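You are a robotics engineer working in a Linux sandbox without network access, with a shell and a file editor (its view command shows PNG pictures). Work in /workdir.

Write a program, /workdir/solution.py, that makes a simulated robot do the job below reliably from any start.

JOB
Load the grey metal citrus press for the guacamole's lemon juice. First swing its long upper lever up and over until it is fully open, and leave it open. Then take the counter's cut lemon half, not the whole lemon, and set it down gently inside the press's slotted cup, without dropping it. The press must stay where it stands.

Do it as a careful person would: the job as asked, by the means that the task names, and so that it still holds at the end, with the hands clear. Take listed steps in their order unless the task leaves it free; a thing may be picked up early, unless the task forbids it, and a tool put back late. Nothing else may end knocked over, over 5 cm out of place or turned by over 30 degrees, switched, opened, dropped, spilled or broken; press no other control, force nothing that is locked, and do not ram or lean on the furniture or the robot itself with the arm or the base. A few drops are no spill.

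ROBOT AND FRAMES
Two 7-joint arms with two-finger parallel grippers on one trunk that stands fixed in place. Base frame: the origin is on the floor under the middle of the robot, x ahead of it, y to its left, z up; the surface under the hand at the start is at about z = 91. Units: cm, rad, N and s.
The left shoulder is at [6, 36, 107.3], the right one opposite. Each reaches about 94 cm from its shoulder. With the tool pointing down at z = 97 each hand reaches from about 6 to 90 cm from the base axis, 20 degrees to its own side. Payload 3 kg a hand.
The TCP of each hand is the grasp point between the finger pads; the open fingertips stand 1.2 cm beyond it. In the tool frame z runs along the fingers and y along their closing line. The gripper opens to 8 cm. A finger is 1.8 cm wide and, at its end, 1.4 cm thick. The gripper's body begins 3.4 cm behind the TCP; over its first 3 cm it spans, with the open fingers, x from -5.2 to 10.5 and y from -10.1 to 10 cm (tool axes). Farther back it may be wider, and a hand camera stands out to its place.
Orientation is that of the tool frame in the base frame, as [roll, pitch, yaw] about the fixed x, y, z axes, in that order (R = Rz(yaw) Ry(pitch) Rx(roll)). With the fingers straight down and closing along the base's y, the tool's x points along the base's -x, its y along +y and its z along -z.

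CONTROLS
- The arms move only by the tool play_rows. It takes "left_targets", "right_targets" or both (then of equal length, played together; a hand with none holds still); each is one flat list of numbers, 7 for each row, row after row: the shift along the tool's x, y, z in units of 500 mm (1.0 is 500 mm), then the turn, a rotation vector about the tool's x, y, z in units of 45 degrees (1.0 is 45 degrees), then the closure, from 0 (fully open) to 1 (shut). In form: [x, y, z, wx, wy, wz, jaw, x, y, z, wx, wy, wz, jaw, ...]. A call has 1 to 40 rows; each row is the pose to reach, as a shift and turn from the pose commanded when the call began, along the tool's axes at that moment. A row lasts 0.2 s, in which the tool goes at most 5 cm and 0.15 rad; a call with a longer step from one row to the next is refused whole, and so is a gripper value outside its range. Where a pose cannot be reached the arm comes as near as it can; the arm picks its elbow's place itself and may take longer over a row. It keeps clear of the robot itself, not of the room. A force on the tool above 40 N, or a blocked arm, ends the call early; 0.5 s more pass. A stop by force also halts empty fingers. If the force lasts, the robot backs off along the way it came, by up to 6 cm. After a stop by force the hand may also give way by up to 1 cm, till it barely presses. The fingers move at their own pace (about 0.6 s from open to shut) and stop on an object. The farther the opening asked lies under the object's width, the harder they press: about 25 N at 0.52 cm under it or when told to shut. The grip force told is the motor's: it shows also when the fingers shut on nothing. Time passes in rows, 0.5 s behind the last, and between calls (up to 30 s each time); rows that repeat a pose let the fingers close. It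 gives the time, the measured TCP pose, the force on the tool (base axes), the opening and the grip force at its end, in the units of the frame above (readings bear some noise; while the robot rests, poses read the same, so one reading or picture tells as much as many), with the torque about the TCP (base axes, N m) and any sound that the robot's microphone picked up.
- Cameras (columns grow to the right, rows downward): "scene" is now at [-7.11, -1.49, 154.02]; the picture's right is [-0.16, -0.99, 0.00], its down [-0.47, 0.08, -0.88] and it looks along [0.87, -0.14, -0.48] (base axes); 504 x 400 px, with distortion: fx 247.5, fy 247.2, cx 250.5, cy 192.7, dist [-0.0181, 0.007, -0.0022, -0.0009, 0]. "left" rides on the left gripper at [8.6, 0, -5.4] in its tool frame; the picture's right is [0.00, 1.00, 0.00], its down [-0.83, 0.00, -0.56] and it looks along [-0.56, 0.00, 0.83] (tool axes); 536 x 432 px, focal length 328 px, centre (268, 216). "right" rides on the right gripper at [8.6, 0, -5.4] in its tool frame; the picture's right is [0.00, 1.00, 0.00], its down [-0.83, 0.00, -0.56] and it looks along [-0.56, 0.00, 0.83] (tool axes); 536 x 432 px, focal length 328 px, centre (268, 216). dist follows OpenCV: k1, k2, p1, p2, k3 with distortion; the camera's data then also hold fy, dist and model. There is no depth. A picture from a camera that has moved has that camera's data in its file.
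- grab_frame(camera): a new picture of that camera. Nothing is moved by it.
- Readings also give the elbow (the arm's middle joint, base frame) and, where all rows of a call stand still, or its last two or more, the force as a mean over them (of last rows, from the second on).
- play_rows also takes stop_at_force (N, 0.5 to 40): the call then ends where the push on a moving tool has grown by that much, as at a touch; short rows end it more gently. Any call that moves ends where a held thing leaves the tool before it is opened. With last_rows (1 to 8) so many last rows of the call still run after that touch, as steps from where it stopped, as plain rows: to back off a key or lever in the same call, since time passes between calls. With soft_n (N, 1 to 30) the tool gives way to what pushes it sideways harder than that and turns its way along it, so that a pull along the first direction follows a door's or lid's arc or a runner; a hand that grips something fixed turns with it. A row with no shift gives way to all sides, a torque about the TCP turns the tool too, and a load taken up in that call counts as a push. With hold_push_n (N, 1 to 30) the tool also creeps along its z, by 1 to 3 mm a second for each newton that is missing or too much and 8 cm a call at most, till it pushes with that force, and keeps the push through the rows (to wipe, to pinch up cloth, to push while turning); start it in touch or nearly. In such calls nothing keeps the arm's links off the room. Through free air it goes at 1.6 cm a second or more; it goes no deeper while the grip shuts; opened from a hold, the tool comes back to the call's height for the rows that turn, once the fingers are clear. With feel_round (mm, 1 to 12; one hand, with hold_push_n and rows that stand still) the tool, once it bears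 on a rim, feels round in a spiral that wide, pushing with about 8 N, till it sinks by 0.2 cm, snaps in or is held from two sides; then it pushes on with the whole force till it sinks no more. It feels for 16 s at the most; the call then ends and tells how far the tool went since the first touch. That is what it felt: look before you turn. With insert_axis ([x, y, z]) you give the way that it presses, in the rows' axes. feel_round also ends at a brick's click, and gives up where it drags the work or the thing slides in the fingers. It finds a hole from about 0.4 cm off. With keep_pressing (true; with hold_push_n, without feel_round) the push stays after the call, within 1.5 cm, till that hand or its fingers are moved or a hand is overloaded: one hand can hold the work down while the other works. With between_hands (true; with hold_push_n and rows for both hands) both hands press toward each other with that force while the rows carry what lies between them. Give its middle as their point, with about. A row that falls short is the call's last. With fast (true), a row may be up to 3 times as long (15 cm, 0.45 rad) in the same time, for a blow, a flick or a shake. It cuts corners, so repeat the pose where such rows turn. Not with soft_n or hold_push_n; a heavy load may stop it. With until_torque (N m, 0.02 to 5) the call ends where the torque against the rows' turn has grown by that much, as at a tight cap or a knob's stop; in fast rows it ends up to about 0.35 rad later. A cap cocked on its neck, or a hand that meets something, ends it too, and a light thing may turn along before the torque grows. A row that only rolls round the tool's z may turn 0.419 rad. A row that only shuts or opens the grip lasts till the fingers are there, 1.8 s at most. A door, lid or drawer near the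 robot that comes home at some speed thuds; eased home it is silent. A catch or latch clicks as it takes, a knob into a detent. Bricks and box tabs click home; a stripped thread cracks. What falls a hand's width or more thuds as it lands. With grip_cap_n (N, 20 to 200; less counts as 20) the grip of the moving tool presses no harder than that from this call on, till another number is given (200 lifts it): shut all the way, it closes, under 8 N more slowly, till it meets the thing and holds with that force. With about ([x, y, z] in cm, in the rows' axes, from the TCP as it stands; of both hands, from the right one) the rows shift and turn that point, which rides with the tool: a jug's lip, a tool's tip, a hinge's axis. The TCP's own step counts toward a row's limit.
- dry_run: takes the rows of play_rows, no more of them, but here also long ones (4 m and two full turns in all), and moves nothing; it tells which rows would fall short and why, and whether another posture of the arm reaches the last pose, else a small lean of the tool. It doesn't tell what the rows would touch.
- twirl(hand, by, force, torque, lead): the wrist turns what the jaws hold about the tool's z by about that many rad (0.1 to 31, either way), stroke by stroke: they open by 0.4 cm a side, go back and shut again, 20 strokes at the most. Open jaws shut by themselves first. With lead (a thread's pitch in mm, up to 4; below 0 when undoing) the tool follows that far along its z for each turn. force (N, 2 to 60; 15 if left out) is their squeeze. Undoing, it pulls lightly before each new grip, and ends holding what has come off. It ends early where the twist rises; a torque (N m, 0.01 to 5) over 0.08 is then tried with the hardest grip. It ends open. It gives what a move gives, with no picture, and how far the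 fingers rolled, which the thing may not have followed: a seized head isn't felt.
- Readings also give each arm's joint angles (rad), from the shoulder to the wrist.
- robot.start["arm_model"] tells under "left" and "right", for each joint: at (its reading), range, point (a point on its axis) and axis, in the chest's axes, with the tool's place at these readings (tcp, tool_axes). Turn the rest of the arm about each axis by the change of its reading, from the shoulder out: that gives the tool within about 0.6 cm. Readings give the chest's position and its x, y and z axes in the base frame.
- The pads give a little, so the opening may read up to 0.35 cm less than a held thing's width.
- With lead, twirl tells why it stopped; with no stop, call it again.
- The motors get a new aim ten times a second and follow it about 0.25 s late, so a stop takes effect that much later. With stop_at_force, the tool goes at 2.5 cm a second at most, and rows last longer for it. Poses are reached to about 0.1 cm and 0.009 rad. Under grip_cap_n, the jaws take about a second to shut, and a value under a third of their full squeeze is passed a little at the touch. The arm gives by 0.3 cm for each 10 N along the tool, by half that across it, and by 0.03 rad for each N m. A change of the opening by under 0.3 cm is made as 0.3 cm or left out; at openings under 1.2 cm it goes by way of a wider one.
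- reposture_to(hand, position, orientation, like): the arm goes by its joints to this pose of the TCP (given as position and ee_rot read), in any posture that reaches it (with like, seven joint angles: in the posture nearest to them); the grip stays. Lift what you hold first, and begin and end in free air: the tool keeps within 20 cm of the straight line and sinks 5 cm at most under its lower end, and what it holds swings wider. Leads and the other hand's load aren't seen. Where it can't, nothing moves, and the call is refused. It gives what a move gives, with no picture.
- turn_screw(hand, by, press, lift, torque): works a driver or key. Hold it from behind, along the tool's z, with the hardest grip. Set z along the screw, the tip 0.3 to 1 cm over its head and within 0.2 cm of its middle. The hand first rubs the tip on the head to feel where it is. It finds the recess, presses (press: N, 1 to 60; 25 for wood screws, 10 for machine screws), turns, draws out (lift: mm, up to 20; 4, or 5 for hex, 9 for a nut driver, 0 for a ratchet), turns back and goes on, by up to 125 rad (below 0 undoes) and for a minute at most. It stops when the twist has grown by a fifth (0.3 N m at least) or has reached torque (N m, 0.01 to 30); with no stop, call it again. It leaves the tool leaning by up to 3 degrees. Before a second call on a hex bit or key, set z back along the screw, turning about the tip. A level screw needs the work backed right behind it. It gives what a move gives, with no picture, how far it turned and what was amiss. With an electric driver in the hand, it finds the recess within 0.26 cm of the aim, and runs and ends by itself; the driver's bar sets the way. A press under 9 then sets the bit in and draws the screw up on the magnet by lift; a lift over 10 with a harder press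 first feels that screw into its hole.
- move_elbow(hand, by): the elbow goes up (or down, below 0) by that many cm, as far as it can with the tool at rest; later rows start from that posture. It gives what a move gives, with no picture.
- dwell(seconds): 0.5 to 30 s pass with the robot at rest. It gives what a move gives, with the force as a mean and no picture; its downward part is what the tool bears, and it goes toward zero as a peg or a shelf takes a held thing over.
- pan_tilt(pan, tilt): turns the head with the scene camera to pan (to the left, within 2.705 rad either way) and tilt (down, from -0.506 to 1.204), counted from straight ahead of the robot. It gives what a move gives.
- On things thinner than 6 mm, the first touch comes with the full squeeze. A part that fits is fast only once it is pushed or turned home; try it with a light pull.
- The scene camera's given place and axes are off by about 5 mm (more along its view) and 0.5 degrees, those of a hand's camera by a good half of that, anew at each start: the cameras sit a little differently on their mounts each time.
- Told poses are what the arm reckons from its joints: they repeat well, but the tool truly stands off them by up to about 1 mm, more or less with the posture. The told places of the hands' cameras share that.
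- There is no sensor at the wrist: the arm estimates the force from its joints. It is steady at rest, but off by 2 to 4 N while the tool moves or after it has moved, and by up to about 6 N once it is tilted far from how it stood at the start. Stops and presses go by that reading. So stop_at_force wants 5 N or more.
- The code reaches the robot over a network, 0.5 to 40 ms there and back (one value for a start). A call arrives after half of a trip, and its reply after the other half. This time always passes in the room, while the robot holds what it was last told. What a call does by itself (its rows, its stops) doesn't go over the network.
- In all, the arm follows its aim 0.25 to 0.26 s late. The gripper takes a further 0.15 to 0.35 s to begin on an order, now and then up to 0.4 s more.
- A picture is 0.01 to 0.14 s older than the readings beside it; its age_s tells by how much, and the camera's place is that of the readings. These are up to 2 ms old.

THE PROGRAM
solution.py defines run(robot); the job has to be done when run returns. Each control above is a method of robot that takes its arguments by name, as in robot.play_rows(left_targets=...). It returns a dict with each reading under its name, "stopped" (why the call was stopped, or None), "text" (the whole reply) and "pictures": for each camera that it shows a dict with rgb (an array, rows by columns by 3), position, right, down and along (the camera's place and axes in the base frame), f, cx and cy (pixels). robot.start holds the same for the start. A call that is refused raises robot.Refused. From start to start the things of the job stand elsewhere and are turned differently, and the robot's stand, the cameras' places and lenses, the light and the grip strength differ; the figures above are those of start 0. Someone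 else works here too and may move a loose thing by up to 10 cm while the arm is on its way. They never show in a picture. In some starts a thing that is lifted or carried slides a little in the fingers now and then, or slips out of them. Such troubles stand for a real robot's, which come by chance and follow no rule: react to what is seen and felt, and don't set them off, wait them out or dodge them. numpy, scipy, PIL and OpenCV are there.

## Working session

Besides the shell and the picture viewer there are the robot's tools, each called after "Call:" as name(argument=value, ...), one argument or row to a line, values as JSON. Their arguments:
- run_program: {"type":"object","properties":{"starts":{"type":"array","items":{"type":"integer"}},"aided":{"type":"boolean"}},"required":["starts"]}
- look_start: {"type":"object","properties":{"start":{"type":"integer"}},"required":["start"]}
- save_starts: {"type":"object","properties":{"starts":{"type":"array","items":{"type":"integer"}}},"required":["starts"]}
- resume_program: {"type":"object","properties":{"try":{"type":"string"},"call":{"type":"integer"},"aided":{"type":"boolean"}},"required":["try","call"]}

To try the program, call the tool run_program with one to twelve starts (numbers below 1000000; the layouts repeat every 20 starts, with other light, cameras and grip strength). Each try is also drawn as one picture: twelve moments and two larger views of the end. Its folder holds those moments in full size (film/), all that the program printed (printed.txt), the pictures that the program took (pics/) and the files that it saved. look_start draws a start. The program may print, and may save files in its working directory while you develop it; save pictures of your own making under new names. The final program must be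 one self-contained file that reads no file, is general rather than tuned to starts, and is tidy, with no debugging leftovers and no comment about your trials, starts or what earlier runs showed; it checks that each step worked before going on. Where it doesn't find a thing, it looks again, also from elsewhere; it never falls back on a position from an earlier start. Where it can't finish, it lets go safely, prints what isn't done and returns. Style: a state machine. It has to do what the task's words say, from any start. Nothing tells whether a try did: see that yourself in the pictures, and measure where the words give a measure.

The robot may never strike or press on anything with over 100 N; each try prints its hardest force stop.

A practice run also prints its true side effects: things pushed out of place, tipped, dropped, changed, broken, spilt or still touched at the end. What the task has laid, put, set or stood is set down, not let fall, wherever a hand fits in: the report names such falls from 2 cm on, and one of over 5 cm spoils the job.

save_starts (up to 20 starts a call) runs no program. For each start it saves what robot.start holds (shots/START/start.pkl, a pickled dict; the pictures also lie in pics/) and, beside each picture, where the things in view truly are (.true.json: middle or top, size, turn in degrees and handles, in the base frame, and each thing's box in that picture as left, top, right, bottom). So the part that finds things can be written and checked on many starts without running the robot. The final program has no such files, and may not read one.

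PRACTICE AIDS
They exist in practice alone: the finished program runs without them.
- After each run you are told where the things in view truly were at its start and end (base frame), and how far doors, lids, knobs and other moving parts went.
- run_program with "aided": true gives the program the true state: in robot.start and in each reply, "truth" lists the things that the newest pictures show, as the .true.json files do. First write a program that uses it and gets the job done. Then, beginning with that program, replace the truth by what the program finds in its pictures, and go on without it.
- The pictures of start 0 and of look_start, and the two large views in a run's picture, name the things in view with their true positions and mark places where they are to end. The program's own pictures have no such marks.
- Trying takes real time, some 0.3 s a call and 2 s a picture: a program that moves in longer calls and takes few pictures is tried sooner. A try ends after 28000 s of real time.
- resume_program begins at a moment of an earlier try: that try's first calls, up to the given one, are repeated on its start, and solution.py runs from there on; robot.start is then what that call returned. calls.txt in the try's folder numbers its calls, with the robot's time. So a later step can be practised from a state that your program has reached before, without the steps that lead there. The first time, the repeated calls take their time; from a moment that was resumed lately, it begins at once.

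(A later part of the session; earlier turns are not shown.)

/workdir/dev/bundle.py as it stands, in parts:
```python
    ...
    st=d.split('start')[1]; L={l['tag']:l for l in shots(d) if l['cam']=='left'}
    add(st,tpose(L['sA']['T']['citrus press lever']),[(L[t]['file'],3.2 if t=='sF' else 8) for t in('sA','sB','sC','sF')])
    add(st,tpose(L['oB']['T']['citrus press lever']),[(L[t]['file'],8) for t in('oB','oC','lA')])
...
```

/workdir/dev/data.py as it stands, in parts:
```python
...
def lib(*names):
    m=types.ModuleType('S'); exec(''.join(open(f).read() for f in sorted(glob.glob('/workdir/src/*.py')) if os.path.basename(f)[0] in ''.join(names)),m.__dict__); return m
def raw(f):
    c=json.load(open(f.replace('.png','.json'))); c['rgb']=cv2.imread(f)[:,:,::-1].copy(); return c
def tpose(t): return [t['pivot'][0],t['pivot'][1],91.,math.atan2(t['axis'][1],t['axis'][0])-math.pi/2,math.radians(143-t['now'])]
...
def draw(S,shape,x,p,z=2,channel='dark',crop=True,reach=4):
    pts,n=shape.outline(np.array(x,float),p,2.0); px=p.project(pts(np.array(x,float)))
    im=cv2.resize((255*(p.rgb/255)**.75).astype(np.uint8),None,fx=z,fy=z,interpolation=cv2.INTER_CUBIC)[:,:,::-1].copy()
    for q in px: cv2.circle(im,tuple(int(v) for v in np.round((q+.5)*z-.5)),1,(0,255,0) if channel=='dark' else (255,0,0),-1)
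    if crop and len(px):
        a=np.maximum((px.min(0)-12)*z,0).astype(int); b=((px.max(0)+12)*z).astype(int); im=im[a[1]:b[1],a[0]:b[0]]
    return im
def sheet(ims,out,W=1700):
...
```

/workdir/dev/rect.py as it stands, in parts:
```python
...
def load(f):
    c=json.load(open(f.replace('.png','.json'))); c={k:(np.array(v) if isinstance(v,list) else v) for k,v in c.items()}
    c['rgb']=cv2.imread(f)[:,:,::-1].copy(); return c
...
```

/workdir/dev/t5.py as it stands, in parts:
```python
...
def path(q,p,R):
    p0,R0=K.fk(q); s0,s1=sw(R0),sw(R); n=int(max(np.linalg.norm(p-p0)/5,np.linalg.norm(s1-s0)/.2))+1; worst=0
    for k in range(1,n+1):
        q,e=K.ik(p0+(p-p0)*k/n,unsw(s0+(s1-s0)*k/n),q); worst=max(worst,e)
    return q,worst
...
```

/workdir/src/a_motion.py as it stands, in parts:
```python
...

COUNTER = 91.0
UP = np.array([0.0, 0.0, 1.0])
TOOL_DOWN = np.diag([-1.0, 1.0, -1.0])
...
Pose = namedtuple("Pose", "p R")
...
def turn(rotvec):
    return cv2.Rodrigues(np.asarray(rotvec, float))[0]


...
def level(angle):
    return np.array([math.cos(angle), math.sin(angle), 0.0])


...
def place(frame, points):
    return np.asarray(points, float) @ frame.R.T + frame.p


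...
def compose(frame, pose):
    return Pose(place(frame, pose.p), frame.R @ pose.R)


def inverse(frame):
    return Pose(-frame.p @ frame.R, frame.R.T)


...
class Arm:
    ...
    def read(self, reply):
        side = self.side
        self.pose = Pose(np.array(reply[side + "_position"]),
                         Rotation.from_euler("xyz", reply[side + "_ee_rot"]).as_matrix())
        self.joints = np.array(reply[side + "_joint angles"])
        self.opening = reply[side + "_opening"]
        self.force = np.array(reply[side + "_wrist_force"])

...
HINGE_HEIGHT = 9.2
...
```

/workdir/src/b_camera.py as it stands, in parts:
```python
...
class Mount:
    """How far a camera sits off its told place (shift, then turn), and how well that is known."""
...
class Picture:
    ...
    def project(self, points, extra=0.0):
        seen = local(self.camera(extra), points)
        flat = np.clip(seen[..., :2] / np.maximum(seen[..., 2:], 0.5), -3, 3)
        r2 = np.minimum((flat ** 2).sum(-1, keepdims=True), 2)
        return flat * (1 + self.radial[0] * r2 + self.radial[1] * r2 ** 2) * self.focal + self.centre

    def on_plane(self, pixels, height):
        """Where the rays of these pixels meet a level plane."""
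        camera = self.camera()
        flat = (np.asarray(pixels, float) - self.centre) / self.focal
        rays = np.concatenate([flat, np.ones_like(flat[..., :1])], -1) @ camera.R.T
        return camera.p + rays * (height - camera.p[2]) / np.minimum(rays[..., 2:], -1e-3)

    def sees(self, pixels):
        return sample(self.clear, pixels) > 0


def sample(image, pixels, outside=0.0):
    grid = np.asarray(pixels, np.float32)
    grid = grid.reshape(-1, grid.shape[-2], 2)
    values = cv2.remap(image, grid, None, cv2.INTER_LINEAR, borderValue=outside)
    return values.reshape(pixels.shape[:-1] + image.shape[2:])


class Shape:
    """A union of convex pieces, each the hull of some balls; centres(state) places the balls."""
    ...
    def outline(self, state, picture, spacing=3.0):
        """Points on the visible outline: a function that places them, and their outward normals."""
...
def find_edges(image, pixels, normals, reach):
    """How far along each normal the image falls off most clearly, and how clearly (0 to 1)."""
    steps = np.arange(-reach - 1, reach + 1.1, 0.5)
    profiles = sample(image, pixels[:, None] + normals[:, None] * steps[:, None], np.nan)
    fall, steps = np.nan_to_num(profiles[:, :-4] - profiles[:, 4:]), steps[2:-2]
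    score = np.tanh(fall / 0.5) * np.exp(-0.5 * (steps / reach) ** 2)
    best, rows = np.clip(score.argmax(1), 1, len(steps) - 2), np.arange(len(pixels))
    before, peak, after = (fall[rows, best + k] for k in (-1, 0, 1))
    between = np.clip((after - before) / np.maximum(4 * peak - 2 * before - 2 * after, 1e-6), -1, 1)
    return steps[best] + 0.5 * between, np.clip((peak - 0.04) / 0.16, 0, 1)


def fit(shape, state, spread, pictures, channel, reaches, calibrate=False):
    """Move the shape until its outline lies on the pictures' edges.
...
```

View /tmp/m.png

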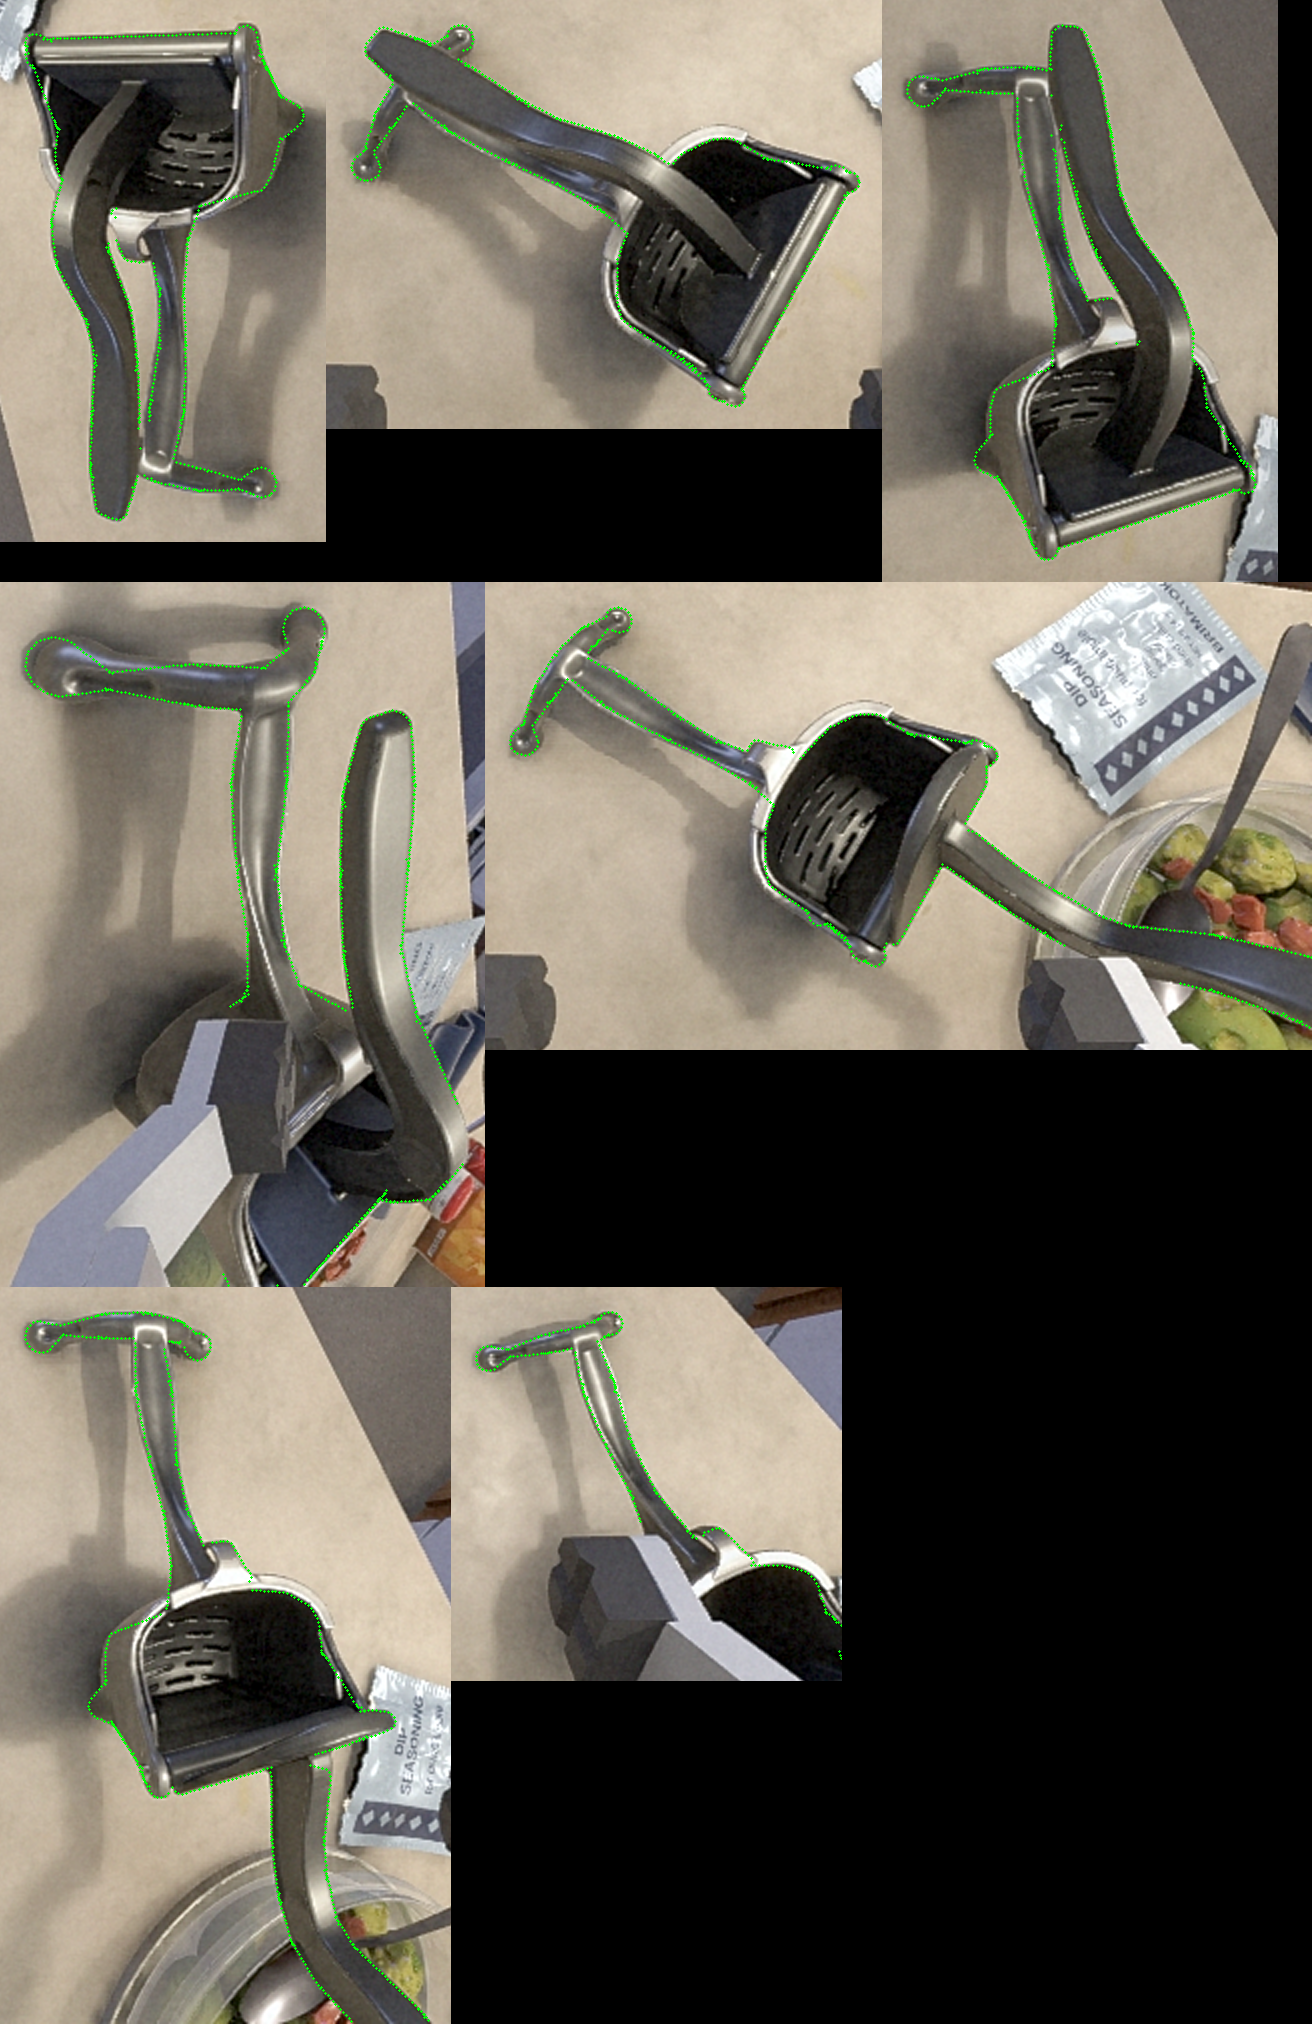

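```bash
cd /workdir && cat > dev/mkpress.py <<'E'
import sys,importlib,textwrap
PARTS=importlib.import_module(sys.argv[1]).PARTS
out=''
for name,m,span,st in PARTS:
    lines=[]
    for s in st: lines.append('['+', '.join('(%g, %g, %g, %g)'%b for b in s)+']')
    body=textwrap.fill(', '.join(l.replace(', ',',~').replace('),~','), ') for l in lines),118,initial_indent=' '*8,subsequent_indent=' '*8).replace('~',' ')
    out+='    Part("%s", %s, %s, [\n%s]),\n'%(name,bool(m),bool(span),body)
open('/workdir/src/c_press_model.py','w').write('''# ---------------------------------------------------------------- finding the press

# A part is a row of cross-sections, each a few balls (u, v, z, radius) on the side v > 0. The other
# side mirrors them; a solid part also fills the room between the sides.
Part = namedtuple("Part", "name swings solid sections")
PRESS_PARTS = [
'''+out+']\n')
E
cd dev; python3 mkpress.py model1; cd ..; cat > src/d_press.py <<'E'
LEVER_TRAVEL = math.radians(143)


def press_frame(state):
    """The press's state is x, y, z, heading and the lever's angle from shut."""
    return Pose(np.array(state[:3]), turn(state[3] * UP))


def press_shape():
    balls, swings, pieces = [], [], []
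    for part in PRESS_PARTS:
        rows = []
        for section in part.sections:
            rows.append(list(range(len(balls), len(balls) + 2 * len(section), 2)))
            balls += [(u, side * v, z, radius) for u, v, z, radius in section for side in (1, -1)]
        swings += [part.swings] * (len(balls) - len(swings))
        for row, next_row in zip(rows, rows[1:]):
            near, far = row + next_row, [index + 1 for index in row + next_row]
            pieces += [near + far] if part.solid else [near, far]
    balls, swings, hinge = np.array(balls), np.array(swings), HINGE_HEIGHT * UP

    def centres(state):
        shut = balls[:, :3]
        raised = (shut - hinge) @ turn([0, -state[4], 0]).T + hinge
        return place(press_frame(state), np.where(swings[:, None], raised, shut))

    return Shape(centres, balls[:, 3], pieces)


PRESS = press_shape()


def press_candidates(pictures, lever, count=6):
    """States in which the press's dark cup and thin dark handles would explain the pictures best."""
    cell, pad = 0.5, 50
    grid = np.stack(np.meshgrid(np.arange(5, 125, cell), np.arange(-75, 85, cell), indexing="ij"), -1)
    cup = [(u, v, 8) for u in (1, 3, 5) for v in (-2.5, 0, 2.5)]
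    handles = [(8, 0, 4), (11, 0, 3), (13, 0, 3), (15, 0, 3), (17, 0, 3), (18, 2, 2), (18, -2, 2)]
    if lever < 0.1:
        handles += [(8, 0, 11), (10, 0, 9), (12, 0, 8), (14, 0, 8), (16, 0, 7), (18, 0, 7)]
    beside = [(u, v, 3) for u in (11, 14, 16) for v in (-5, 5)] + [(3, -8, 8), (3, 8, 8), (-3.5, 0, 8), (22, 0, 3)]
    layers = {}
    for height in {point[2] for point in cup + handles + beside}:
        points = np.dstack([grid, np.full(grid.shape[:2], COUNTER + height)])
        total, seen = 0.0, 0.0
        for picture in pictures:
            pixels = picture.project(points)
            total = total + sample(picture.darker_than_around(), pixels) * picture.sees(pixels)
            seen = seen + picture.sees(pixels)
        layers[height] = cv2.GaussianBlur((total / np.maximum(seen, 1)).astype(np.float32), (0, 0), 1.2)

    def darkness(points, heading):
        shifts = np.round(np.array(points) @ turn(heading * UP).T / cell).astype(int)
        rows, columns = np.array(grid.shape[:2]) - pad
        return sum(layers[point[2]][pad + i:rows + i, pad + j:columns + j]
                   for point, (i, j, _) in zip(points, shifts)) / len(points)

    headings = np.radians(np.arange(0, 360, 5))
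    scores = np.array([np.sqrt(darkness(cup, h) * darkness(handles, h)) - darkness(beside, h) for h in headings])
    found = []
    for _ in range(count):
        k, i, j = np.unravel_index(scores.argmax(), scores.shape)
        found.append([*grid[pad + i, pad + j], COUNTER, headings[k], lever])
        scores[np.arange(k - 4, k + 5) % len(headings), max(0, i - 6):i + 7, max(0, j - 6):j + 7] = -1
    return found


def search_press(pictures, lever):
    """The press's state wherever it stands in the pictures, or None."""
    fits = [fit(PRESS, state, [1, 1, 0.01, 0.1, 0.001], pictures, "dark", (6, 4, 3))
            for state in press_candidates(pictures, lever)]
    state, match = max(fits, key=lambda result: result[1])
    DEV and DEV('search', [(np.round(s, 2), round(m, 2)) for s, m in fits])  #DEV
    return state if match > 0.4 else None


E
python3 - <<'E'
f='/workdir/src/b_camera.py'; s=open(f).read()
s=s.replace('''    def sees(self, pixels):
        return sample(self.clear, pixels) > 0
''','''    def sees(self, pixels):
        return sample(self.clear, pixels) > 0

    def size_in_pixels(self, length):
        """Roughly how long a thing on the counter appears; an odd number."""
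        distance = np.linalg.norm(self.on_plane(self.centre, COUNTER) - self.told.p)
        return int(length * self.focal[0] / min(distance, 90)) | 1

    def darker_than_around(self):
        size = self.size_in_pixels(14)
        return np.clip(cv2.morphologyEx(self.dark, cv2.MORPH_TOPHAT, np.ones((size, size))), 0, 1.2)
''')
open(f,'w').write(s)
f='/workdir/src/a_motion.py'; s=open(f).read()
s=s.replace('''COUNTER = 91.0
''','''DEV = None  #DEV
COUNTER = 91.0
''')
open(f,'w').write(s)
E
cat > dev/t7.py <<'E'
from data import *; import time
S=lib('abcd')
for st in range(20):
    d='/workdir/shots/%d/pics/000_'%st
    pics=[S.Picture(raw(d+c+'.png'),S.Mount(1),8) for c in('left','right')]
    T=[t for t in json.load(open(d+'scene.true.json'))['things']+json.load(open(d+'left.true.json'))['things'] if t['name']=='citrus press lever'][0]; x=np.array(tpose(T))
    t0=time.time(); out=[]
    for ps in(pics,pics[:1],pics[1:]):
        r=[]; S.DEV=lambda k,v:r.extend(v)
        s=S.search_press(ps,0.)
        ok=[np.hypot(*(a-x)[:2])<1.5 and abs(math.remainder(a[3]-x[3],math.tau))<.1 for a,m in r]
        out.append('%s rank %s m %.2f other %.2f'%(None if s is None else np.r_[(s-x)[:2],math.degrees(s[3]-x[3])].round(1),ok.index(True) if any(ok) else None,max([m for (a,m),o in zip(r,ok) if o]+[0]),max([m for (a,m),o in zip(r,ok) if not o]+[0])))
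    print(st,' | '.join(out),'%.1fs'%(time.time()-t0))
E
cd dev; python3 t7.py
```

```text
0 None rank None m 0.00 other 0.22 | None rank None m 0.00 other 0.33 | None rank None m 0.00 other 0.34 1.3s
1 None rank None m 0.00 other 0.35 | None rank None m 0.00 other 0.36 | None rank None m 0.00 other 0.35 1.3s
2 None rank None m 0.00 other 0.22 | None rank None m 0.00 other 0.26 | None rank None m 0.00 other 0.27 1.3s
3 None rank None m 0.00 other 0.31 | None rank None m 0.00 other 0.34 | None rank None m 0.00 other 0.38 1.2s
4 None rank None m 0.00 other 0.20 | None rank None m 0.00 other 0.25 | None rank None m 0.00 other 0.20 1.2s
5 None rank None m 0.00 other 0.33 | None rank None m 0.00 other 0.21 | None rank None m 0.00 other 0.33 1.2s
6 None rank None m 0.00 other 0.35 | [ -5.1   8.6 251.7] rank None m 0.00 other 0.40 | None rank None m 0.00 other 0.26 1.2s
7 [ -3.7 -40.2 -21.8] rank None m 0.00 other 0.42 | None rank None m 0.00 other 0.38 | [ -3.7 -40.2 -21.8] rank None m 0.00 other 0.42 1.3s
8 None rank None m 0.00 other 0.29 | None rank None m 0.00 other 0.25 | None rank None m 0.00 other 0.31 1.3s
9 None rank None m 0.00 other 0.26 | None rank None m 0.00 other 0.36 | None rank None m 0.00 other 0.25 1.3s
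10 None rank None m 0.00 other 0.23 | None rank None m 0.00 other 0.24 | None rank None m 0.00 other 0.23 1.2s
11 None rank None m 0.00 other 0.23 | None rank None m 0.00 other 0.35 | None rank None m 0.00 other 0.35 1.3s
12 None rank None m 0.00 other 0.38 | None rank None m 0.00 other 0.22 | None rank None m 0.00 other 0.35 1.2s
13 None rank None m 0.00 other 0.26 | None rank None m 0.00 other 0.34 | None rank None m 0.00 other 0.25 1.1s
14 None rank None m 0.00 other 0.35 | None rank None m 0.00 other 0.26 | None rank None m 0.00 other 0.35 1.2s
15 None rank None m 0.00 other 0.29 | None rank None m 0.00 other 0.24 | None rank None m 0.00 other 0.23 1.2s
16 None rank None m 0.00 other 0.26 | None rank None m 0.00 other 0.35 | None rank None m 0.00 other 0.28 1.3s
17 None rank None m 0.00 other 0.27 | None rank None m 0.00 other 0.23 | None rank None m 0.00 other 0.29 1.3s
18 None rank None m 0.00 other 0.25 | None rank None m 0.00 other 0.28 | None rank None m 0.00 other 0.20 1.2s
19 None rank None m 0.00 other 0.22 | None rank None m 0.00 other 0.29 | None rank None m 0.00 other 0.26 1.2s
```

```bash
cd /workdir/dev; cat > t8.py <<'E'
from data import *
S=lib('abcd'); d='/workdir/shots/0/pics/000_'
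pics=[S.Picture(raw(d+c+'.png'),S.Mount(1),8) for c in('left','right')]
print(np.round(S.press_candidates(pics,0.),1),[p.size_in_pixels(14) for p in pics])
x=[80,-6.2,91,1.1,0]
sheet([cv2.cvtColor((p.darker_than_around()*200*p.clear+30*p.clear).astype(np.uint8),8) for p in pics]+[draw(S,S.PRESS,x,p,2) for p in pics],'/tmp/m.png')
E
python3 t8.py
```

```text
[[ 76.5 -44.   91.    0.6   0. ]
 [ 87.   -7.5  91.    2.6   0. ]
 [ 88.  -44.   91.    2.9   0. ]
 [ 88.5 -36.   91.    3.7   0. ]
 [ 82.5 -49.   91.    1.8   0. ]
 [ 79.  -47.5  91.    1.    0. ]] [77, 81]
```

View /tmp/m.png

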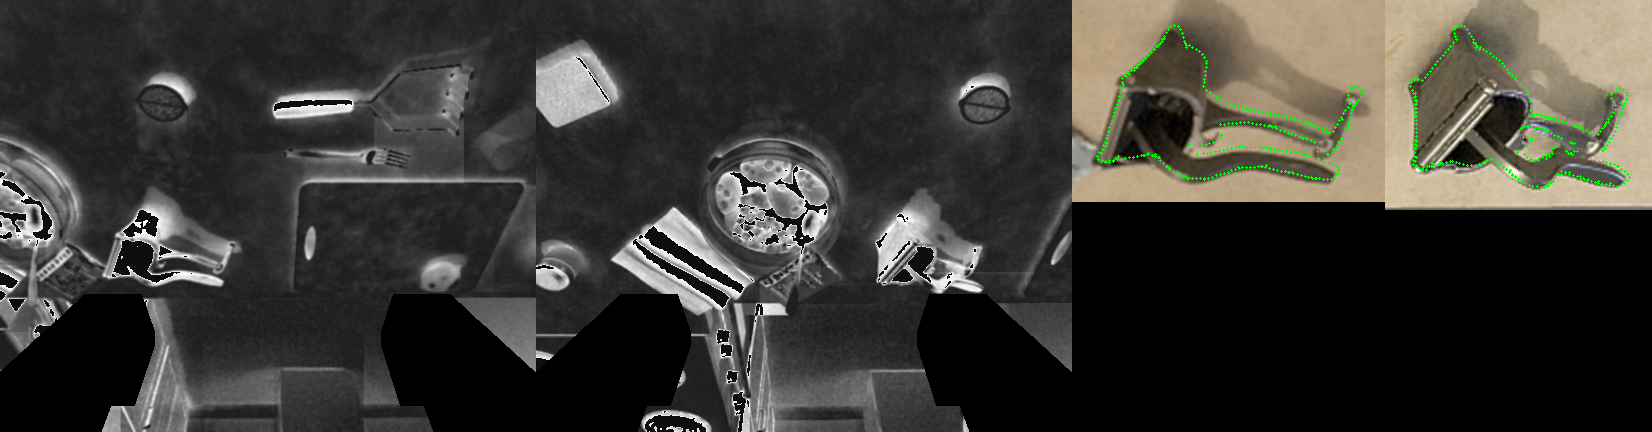

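```bash
cd /workdir && python3 - <<'E'
f='/workdir/src/d_press.py'; s=open(f).read()
a=s.index('def press_candidates'); b=s.index('def search_press')
s=s[:a]+'''def dark_hollows(pictures, count=12):
    """The darkest cup-sized places at the height of the press's rim."""
    grid = np.stack(np.meshgrid(np.arange(30.0, 100), np.arange(-50.0, 61), [COUNTER + 8], indexing="ij"), -1)[:, :, 0]
    total, seen = 0.0, 0.0
    for picture in pictures:
        pixels = picture.project(grid)
        total = total + sample(picture.darker_than_around(), pixels) * picture.sees(pixels)
        seen = seen + picture.sees(pixels)
    darkness = cv2.GaussianBlur(total / np.maximum(seen, 1), (0, 0), 1.5)
    places = []
    for _ in range(count):
        best = grid[np.unravel_index(darkness.argmax(), darkness.shape)]
        darkness[np.linalg.norm(grid - best, axis=2) < 6] = -1
        places.append(best - 8 * UP)
    return places


def press_candidates(pictures, lever, count=4):
    """States with the cup at a dark place, in which the press is darker inside its outline than outside."""
    shifts = np.array([(x, y, 0) for x in np.arange(-3, 3.1, 0.75) for y in np.arange(-3, 3.1, 0.75)])
    rated = []
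    for cup in dark_hollows(pictures):
        for heading in np.radians(np.arange(0, 360, 10)):
            state, contrast, samples = np.r_[cup - 3 * level(heading), heading, lever], 0.0, 0
            for picture in pictures:
                half_cm = max(2.0, picture.size_in_pixels(10) / 20)
                points, normals = PRESS.outline(state, picture, 2 * half_cm)
                if len(normals):
                    pixels = picture.project(points(state) + shifts[:, None])
                    inside, outside = (sample(picture.dark, pixels + k * normals, np.nan) for k in (-half_cm, half_cm))
                    contrast = contrast + np.nan_to_num(np.clip(inside - outside, -0.4, 0.4)).sum(1)
                    samples += len(normals)
            if samples:
                state[:3] += shifts[contrast.argmax()]
                rated.append((contrast.max() / (samples + 30), state))
    DEV and DEV('rated', sorted(rated, key=lambda entry: -entry[0]))  #DEV
    return [state for _, state in sorted(rated, key=lambda entry: -entry[0])[:count]]


'''+s[b:]
open(f,'w').write(s)
f='/workdir/src/b_camera.py'; s=open(f).read()
s=s.replace("return np.clip(cv2.morphologyEx(self.dark, cv2.MORPH_TOPHAT, np.ones((size, size))), 0, 1.2)","return cv2.morphologyEx(self.dark, cv2.MORPH_TOPHAT, np.ones((size, size)))")
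open(f,'w').write(s)
E
cat > dev/t7.py <<'E'
from data import *; import time
S=lib('abcd')
for st in range(int(sys.argv[1]),20,2):
    d='/workdir/shots/%d/pics/000_'%st
    pics=[S.Picture(raw(d+c+'.png'),S.Mount(1),8) for c in('left','right')]
    T=[t for t in json.load(open(d+'scene.true.json'))['things']+json.load(open(d+'left.true.json'))['things'] if t['name']=='citrus press lever'][0]; x=np.array(tpose(T))
    t0=time.time(); out=[]
    for ps in(pics,pics[:1]):
        D={}; S.DEV=lambda k,v:D.update({k:v})
        s=S.search_press(ps,0.); r=D['search']
        near=lambda a,k=1: np.hypot(*(a-x)[:2])<1.5*k and abs(math.remainder(a[3]-x[3],math.tau))<.1*k
        ok=[near(a) for a,m in r]
        out.append('%s m %.2f other %.2f; rated %.2f other %.2f'%(None if s is None else np.r_[(s-x)[:2],math.degrees(s[3]-x[3])].round(1),max([m for (a,m),o in zip(r,ok) if o]+[0]),max([m for (a,m),o in zip(r,ok) if not o]+[0]),max([m for m,a in D['rated'] if near(a)]+[0]),max(m for m,a in D['rated'] if not near(a,4))))
    print(st,' | '.join(out),'%.1fs'%(time.time()-t0))
E
cd dev; python3 t7.py 0 > /tmp/o1 & python3 t7.py 1; wait; cat /tmp/o1
```

```text
1 [ 0.4 -0.1  1.1] m 0.83 other 0.44; rated 0.26 other 0.16 | [-0.  -0.1 -1.1] m 0.93 other 0.55; rated 0.27 other 0.16 8.8s
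3 [-0.1  0.  -1.7] m 0.88 other 0.62; rated 0.28 other 0.13 | [ 0.1 -0.2 -1.6] m 0.93 other 0.69; rated 0.27 other 0.16 9.0s
5 [-0.5 -0.4 -1.5] m 0.80 other 0.58; rated 0.26 other 0.15 | [-0.3 -0.8  0.3] m 0.85 other 0.62; rated 0.23 other 0.14 8.8s
7 [ 0.3 -0.2  1.2] m 0.83 other 0.44; rated 0.24 other 0.16 | [ 0.4 -0.2  1.5] m 0.90 other 0.46; rated 0.24 other 0.16 9.1s
9 [-0.3 -0.1 -3. ] m 0.72 other 0.53; rated 0.27 other 0.12 | [ 0.4 -0.4 -0.1] m 0.98 other 0.58; rated 0.29 other 0.16 8.6s
11 [-0.1  0.2 -1.7] m 0.73 other 0.39; rated 0.24 other 0.13 | [ 0.6 -0.2  1. ] m 0.95 other 0.67; rated 0.26 other 0.16 8.7s
13 [ 1.1 -0.9  1.7] m 0.59 other 0.49; rated 0.19 other 0.14 | [ 0.9 -0.9  1. ] m 0.92 other 0.63; rated 0.25 other 0.16 8.3s
15 [ 0.5  0.2 -3.2] m 0.66 other 0.61; rated 0.21 other 0.11 | [ 1.6 -0.3  1.5] m 0.93 other 0.95; rated 0.29 other 0.18 9.0s
17 [ 0.5 -0.1  1. ] m 0.86 other 0.58; rated 0.26 other 0.14 | [ 0.2 -0.1 -1. ] m 0.94 other 0.60; rated 0.26 other 0.16 8.8s
19 [-0.4 -0.4 -1.1] m 0.80 other 0.41; rated 0.25 other 0.13 | [-0.2 -0.6 -0.4] m 0.94 other 0.61; rated 0.27 other 0.17 8.9s
0 [ 0.1 -0.2 -1.5] m 0.79 other 0.45; rated 0.26 other 0.13 | [ 0.4 -0.5 -0.8] m 0.87 other 0.55; rated 0.25 other 0.15 8.9s
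2 [ 0.5 -0.1  0.7] m 0.79 other 0.45; rated 0.24 other 0.14 | [ 0.6 -0.3  1.1] m 0.88 other 0.49; rated 0.24 other 0.17 8.4s
4 [ 1.  -0.3  2.2] m 0.58 other 0.43; rated 0.22 other 0.14 | [ 0.3 -0.  -0.8] m 0.97 other 0.62; rated 0.28 other 0.15 8.8s
6 [ 0.4 -0.7  1.6] m 0.80 other 0.53; rated 0.26 other 0.17 | [ 0.5 -0.9  1.6] m 0.92 other 0.57; rated 0.24 other 0.17 8.3s
8 [-0.1 -0.1 -0.9] m 0.85 other 0.52; rated 0.27 other 0.14 | [-0.1 -0.1 -0.7] m 0.94 other 0.56; rated 0.26 other 0.14 8.4s
10 [-0.3 -0.1 -0.8] m 0.84 other 0.53; rated 0.27 other 0.12 | [ 0.1 -0.2  1.2] m 0.91 other 0.53; rated 0.27 other 0.17 8.7s
12 [ 0.6 -0.1  5.2] m 0.68 other 0.42; rated 0.16 other 0.17 | [ -3.5   2.2 -12.2] m 0.00 other 0.59; rated 0.00 other 0.13 8.3s
14 [ 0.1 -0.2 -1.6] m 0.77 other 0.50; rated 0.24 other 0.14 | [ 0.6 -0.3 -0. ] m 0.92 other 0.58; rated 0.26 other 0.16 8.8s
16 [-0.3 -0.2 -1.6] m 0.83 other 0.45; rated 0.26 other 0.14 | [-0.1 -0.5 -0.6] m 0.89 other 0.55; rated 0.25 other 0.14 8.6s
18 [-0.2 -0.  -1. ] m 0.87 other 0.45; rated 0.29 other 0.14 | [-0.1 -0.1 -0.4] m 0.95 other 0.58; rated 0.27 other 0.18 8.5s
```

```bash
cd /workdir/dev && cat > t9.py <<'E'
from data import *; import time
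S=lib('abcd'); M,G=pickle.load(open('bundle.pkl','rb')); rng=np.random.default_rng(0)
for k in range(0,12,2):
    st,x,files=G[k]; _,xo,fo=G[k+1]
    for tr in range(3):
        m=S.Mount(1); pics=[S.Picture(raw(f),m,g) for f,g in files]; t0=time.time()
        s=x+np.r_[rng.normal(0,.8,2),0,rng.normal(0,.04),0]; s[2]=91; s[4]=0
        s,m1=S.fit(S.PRESS,s,[1.5,1.5,.01,.1,.001],pics[:1],'dark',(20,14,10,6,4))
        s,m2=S.fit(S.PRESS,s,[1.5,1.5,.2,.1,.01],pics[:3],'dark',(12,8,6,4,3,3),True); e1=m.error-M[st]; d1=s-x
        s,m3=S.fit(S.PRESS,s,[.5,.5,.1,.03,.01],pics[3:],'dark',(10,6,4,3,3),True); d2=s-x
        s[4]=S.LEVER_TRAVEL; po=[S.Picture(raw(f),m,g) for f,g in fo[:2]]
        s,m4=S.fit(S.PRESS,s,[1,1,.1,.1,.1],po,'dark',(14,10,6,4,3,3),True); d3=s-xo; e=m.error-M[st]
        f=lambda d:'%5.2f %5.2f %5.2f %4.1f %4.1f'%(*d[:3],*np.degrees(d[3:5]))
        print(st,'%.2f %.2f %.2f %.2f'%(m1,m2,m3,m4),'|',f(d1),'|',f(d2),'|',f(d3),'| mount',e[:3].round(2),np.degrees(e[3:]).round(2),'%.1fs'%(time.time()-t0))
print(np.sqrt(np.diag(np.linalg.inv(m.certainty))).round(4))
E
python3 t9.py
cat > t10.py <<'E'
from data import *
S=lib('abcd'); M,G=pickle.load(open('bundle.pkl','rb')); ims=[]
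for k in range(0,12,2):
    st,x,files=G[k]; m=S.Mount(1); m.error=M[st]; f=sorted(glob.glob(os.path.dirname(files[0][0])+'/*left.png'))[-1]; p=S.Picture(raw(f),m,8); tool=S.compose(p.told,S.inverse(S.HAND_CAMERA)); row=[]
    for sg in(-1,1):
        # rectify onto the plane x=0.9 of the tool
        Y,Z=np.meshgrid(sg*5+np.arange(-2,2,.015),np.arange(2,-1.5,-.015)); im=S.sample(p.rgb,p.project(S.place(tool,np.dstack([0*Y+.9,Y,Z]))))
        im=(255*(im/255)**.6).astype(np.uint8)[:,:,::-1].copy(); im[:,int((2-sg)/.015)]=[0,255,0]; im[int(.8/.015)]=[0,255,0]; row.append(im)
    ims.append(np.hstack(row))
sheet(ims,'/tmp/m.png')
E
python3 t10.py
```

```text
0 0.77 0.88 0.81 0.80 | -0.06  0.03  0.15 -0.2 -0.2 | -0.04  0.20  0.09  0.2  0.1 | -0.03  0.02  0.09  0.0 -0.2 | mount [ 0.04 -0.04 -0.15] [-0.07 -0.11 -0.01] 0.5s
0 0.76 0.88 0.82 0.80 | -0.06  0.03  0.15 -0.2 -0.2 | -0.04  0.20  0.09  0.2  0.1 | -0.03  0.01  0.09  0.0 -0.2 | mount [ 0.04 -0.04 -0.15] [-0.08 -0.11 -0.01] 0.5s
0 0.67 0.68 0.62 0.68 |  0.29  0.48 -0.12 -0.0  0.4 | -0.09  0.52 -0.05  0.1  0.7 |  0.02  0.03  0.17  0.2  1.3 | mount [ 0.03 -0.13 -0.76] [-0.15 -0.07  0.01] 0.5s
12 0.80 0.90 0.83 0.83 | -0.03 -0.00  0.04 -0.2 -0.2 |  0.06 -0.06  0.04  0.2  0.1 | -0.04  0.00  0.08 -0.1 -0.2 | mount [ 0.1   0.07 -0.04] [ 0.1  -0.17  0.05] 0.4s
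12 0.77 0.90 0.83 0.83 | -0.03 -0.00  0.04 -0.2 -0.2 |  0.06 -0.06  0.04  0.2  0.1 | -0.04  0.00  0.08 -0.1 -0.2 | mount [ 0.1   0.07 -0.04] [ 0.1  -0.17  0.05] 0.4s
12 0.80 0.90 0.83 0.83 | -0.03 -0.01  0.04 -0.2 -0.2 |  0.06 -0.06  0.04  0.2  0.1 | -0.04 -0.00  0.08 -0.1 -0.2 | mount [ 0.1   0.07 -0.04] [ 0.09 -0.17  0.06] 0.5s
18 0.90 0.89 0.83 0.86 | -0.02  0.01  0.04 -0.1 -0.1 |  0.01  0.05  0.04  0.2 -0.0 | -0.02  0.01  0.04 -0.1 -0.3 | mount [ 0.01 -0.02 -0.03] [-0.04 -0.02  0.02] 0.5s
18 0.90 0.89 0.83 0.86 | -0.02  0.01  0.04 -0.1 -0.1 |  0.00  0.05  0.04  0.2 -0.0 | -0.02  0.01  0.05 -0.1 -0.3 | mount [ 0.01 -0.02 -0.03] [-0.04 -0.02  0.02] 0.5s
18 0.90 0.89 0.83 0.86 | -0.02  0.01  0.04 -0.1 -0.1 |  0.00  0.05  0.04  0.2 -0.0 | -0.02  0.01  0.05 -0.1 -0.3 | mount [ 0.01 -0.01 -0.03] [-0.04 -0.02  0.02] 0.5s
4 0.87 0.89 0.79 0.84 |  0.03 -0.02  0.03  0.3 -0.1 |  0.07  0.05  0.07  0.5 -0.1 |  0.01 -0.02  0.04  0.2 -0.3 | mount [ 0.02 -0.04 -0.05] [-0.08 -0.04 -0.24] 0.5s
4 0.88 0.89 0.80 0.84 |  0.03 -0.02  0.03  0.3 -0.1 |  0.07  0.05  0.07  0.5 -0.1 |  0.01 -0.02  0.04  0.2 -0.3 | mount [ 0.02 -0.04 -0.05] [-0.08 -0.04 -0.24] 0.4s
4 0.87 0.89 0.80 0.84 |  0.03 -0.02  0.03  0.3 -0.1 |  0.07  0.05  0.07  0.5 -0.1 |  0.01 -0.02  0.04  0.2 -0.4 | mount [ 0.02 -0.04 -0.05] [-0.08 -0.05 -0.24] 0.4s
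7 0.85 0.89 0.82 0.83 |  0.02 -0.01  0.03  0.1 -0.2 |  0.05  0.09  0.08  0.6  0.0 |  0.00 -0.01  0.06  0.2 -0.2 | mount [-0.   -0.05 -0.05] [-0.11 -0.01 -0.19] 0.5s
7 0.74 0.89 0.83 0.83 |  0.02 -0.01  0.03  0.1 -0.2 |  0.05  0.09  0.08  0.6  0.0 |  0.01 -0.01  0.06  0.2 -0.2 | mount [-0.   -0.05 -0.05] [-0.11 -0.01 -0.19] 0.4s
7 0.53 0.89 0.83 0.83 |  0.01 -0.01  0.04  0.1 -0.2 |  0.05  0.09  0.08  0.6  0.0 |  0.00 -0.01  0.06  0.2 -0.2 | mount [-0.01 -0.05 -0.05] [-0.11 -0.   -0.2 ] 0.4s
9 0.63 0.89 0.84 0.82 | -0.04  0.02  0.16  0.1 -0.1 | -0.08  0.18  0.16  0.3 -0.1 | -0.05  0.00  0.17  0.2 -0.2 | mount [-0.03  0.   -0.2 ] [-0.04  0.04 -0.23] 0.4s
9 0.43 0.71 0.56 0.59 |  0.47  0.35 -0.18  1.1  0.6 |  0.23  0.35 -0.12  1.3  0.7 |  0.36  0.22 -0.03  1.1  2.2 | mount [-0.13 -0.14 -1.12] [-0.19  0.21 -0.41] 0.4s
9 0.66 0.89 0.85 0.82 | -0.03  0.02  0.16  0.2 -0.1 | -0.08  0.17  0.16  0.3 -0.1 | -0.05  0.00  0.16  0.2 -0.2 | mount [-0.03  0.   -0.19] [-0.04  0.04 -0.23] 0.4s
[0.0804 0.0816 0.0841 0.0029 0.003  0.0037]
```

View /tmp/m.png

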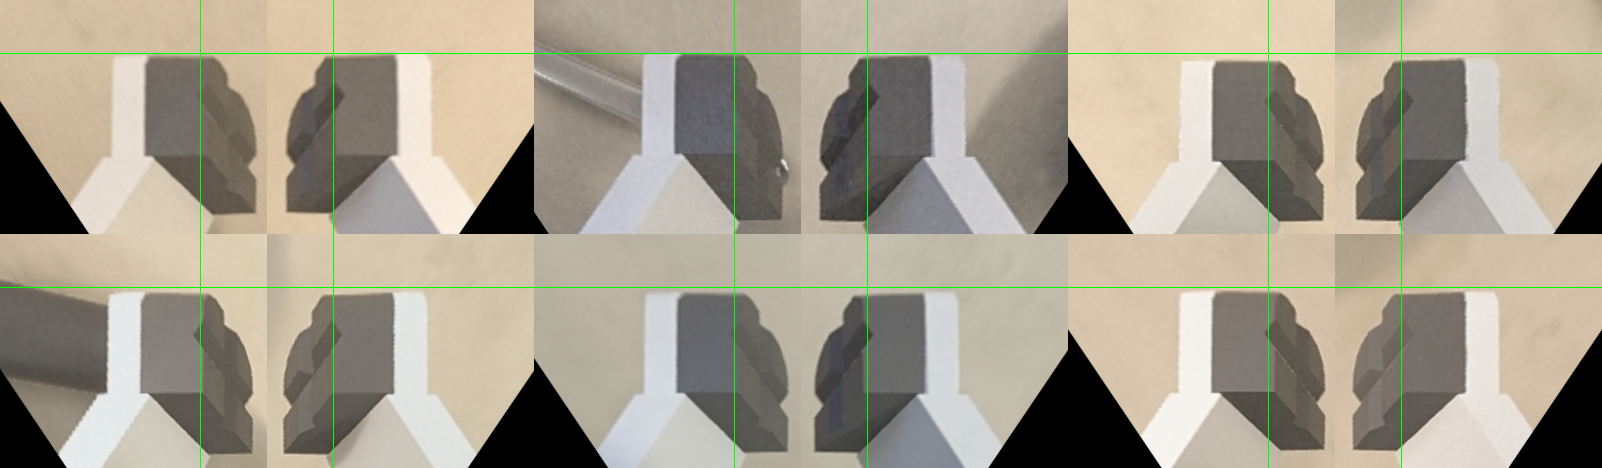

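```bash
cd /workdir/dev && cat > t11.py <<'E'
from data import *; import time,copy
M,G=pickle.load(open('bundle.pkl','rb'))
src=''.join(open(f).read() for f in sorted(glob.glob('/workdir/src/[abcd]_*.py')))
def test(name,reps,sched):
    s2=src
    for a,b in reps: assert a in s2; s2=s2.replace(a,b)
    S=types.ModuleType('S'); exec(s2,S.__dict__); rng=np.random.default_rng(0); E=[];Ms=[]
    for k in range(0,12,2):
        st,x,files=G[k]; base=[S.Picture(raw(f),None,g) for f,g in files[:3]]
        for tr in range(14):
            m=S.Mount(1); e=rng.normal(0,1,6)*[.2,.2,.5,.004,.004,.004]; pics=[]
            for p in base:
                q=copy.copy(p); q.mount=m; true=S.compose(p.told,S.Pose(M[st][:3],S.turn(M[st][3:]))); q.told=S.compose(true,S.inverse(S.Pose(e[:3],S.turn(e[3:])))); pics.append(q)
            s=x+np.r_[rng.normal(0,.6,2),0,rng.normal(0,.035),0]; s[2]=91; s[4]=0
            s,mm=S.fit(S.PRESS,s,[1.5,1.5,.12,.1,.01],pics,'dark',sched,True)
            E.append(np.r_[s-x,m.error-e]); Ms.append(mm)
    E=np.array(E); Ms=np.array(Ms); bad=np.linalg.norm(E[:,:3],axis=1)>.25
    print(name,sched,'bad',bad.sum(),len(bad),'rms',np.sqrt((E[~bad]**2).mean(0))[[0,1,2,5,6,7]].round(3),'match good min %.2f bad max %.2f'%(Ms[~bad].min(),max(Ms[bad],default=0)),flush=True)
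A='np.tanh(fall / 0.5)'
if sys.argv[1]=='0':
    test('base',[],(24,16,12,8,6,4,3,3))
    test('t1.5',[(A,'np.tanh(fall / 1.5)')],(24,16,12,8,6,4,3,3))
    test('t1.5',[(A,'np.tanh(fall / 1.5)')],(24,20,16,14,12,10,8,6,4,3,3))
else:
    test('base',[],(24,20,16,14,12,10,8,6,4,3,3))
    test('t1',[(A,'np.tanh(fall / 1.)')],(24,20,16,14,12,10,8,6,4,3,3))
    test('lin',[(A,'fall')],(24,20,16,14,12,10,8,6,4,3,3))
E
python3 t11.py 0 > /tmp/o1 & python3 t11.py 1; wait; cat /tmp/o1
```

```text
Traceback (most recent call last):
  File "/workdir/dev/t11.py", line 25, in <module>
    test('base',[],(24,20,16,14,12,10,8,6,4,3,3))
    ~~~~^^^^^^^^^^^^^^^^^^^^^^^^^^^^^^^^^^^^^^^^^
  File "/workdir/dev/t11.py", line 9, in test
    st,x,files=G[k]; base=[S.Picture(raw(f),None,g) for f,g in files[:3]]
                           ~~~~~~~~~^^^^^^^^^^^^^^^
  File "<string>", line 249, in __init__
  File "<string>", line 256, in mask_fingers
  File "<string>", line 265, in project
  File "<string>", line 261, in camera
AttributeError: 'NoneType' object has no attribute 'error'
Traceback (most recent call last):
  File "/workdir/dev/t11.py", line 21, in <module>
    test('base',[],(24,16,12,8,6,4,3,3))
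    ~~~~^^^^^^^^^^^^^^^^^^^^^^^^^^^^^^^^
  File "/workdir/dev/t11.py", line 9, in test
    st,x,files=G[k]; base=[S.Picture(raw(f),None,g) for f,g in files[:3]]
                           ~~~~~~~~~^^^^^^^^^^^^^^^
  File "<string>", line 249, in __init__
  File "<string>", line 256, in mask_fingers
  File "<string>", line 265, in project
  File "<string>", line 261, in camera
AttributeError: 'NoneType' object has no attribute 'error'
```

```bash
cd /workdir/dev && sed -i 's/S.Picture(raw(f),None,g)/S.Picture(raw(f),S.Mount(1),g)/' t11.py; python3 t11.py 0 > /tmp/o1 & python3 /workdir/dev/t11.py 1; wait; cat /tmp/o1
```

```text
base (24, 20, 16, 14, 12, 10, 8, 6, 4, 3, 3) bad 20 84 rms [0.029 0.019 0.042 0.071 0.071 0.056] match good min 0.88 bad max 0.74
t1 (24, 20, 16, 14, 12, 10, 8, 6, 4, 3, 3) bad 43 84 rms [0.027 0.017 0.042 0.066 0.066 0.061] match good min 0.81 bad max 0.73
lin (24, 20, 16, 14, 12, 10, 8, 6, 4, 3, 3) bad 49 84 rms [0.039 0.026 0.034 0.076 0.063 0.139] match good min 0.51 bad max 0.74
base (24, 16, 12, 8, 6, 4, 3, 3) bad 19 84 rms [0.032 0.027 0.043 0.081 0.076 0.066] match good min 0.31 bad max 0.77
t1.5 (24, 16, 12, 8, 6, 4, 3, 3) bad 33 84 rms [0.029 0.019 0.044 0.077 0.08  0.102] match good min 0.62 bad max 0.76
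t1.5 (24, 20, 16, 14, 12, 10, 8, 6, 4, 3, 3) bad 49 84 rms [0.029 0.018 0.035 0.068 0.06  0.114] match good min 0.52 bad max 0.77
```

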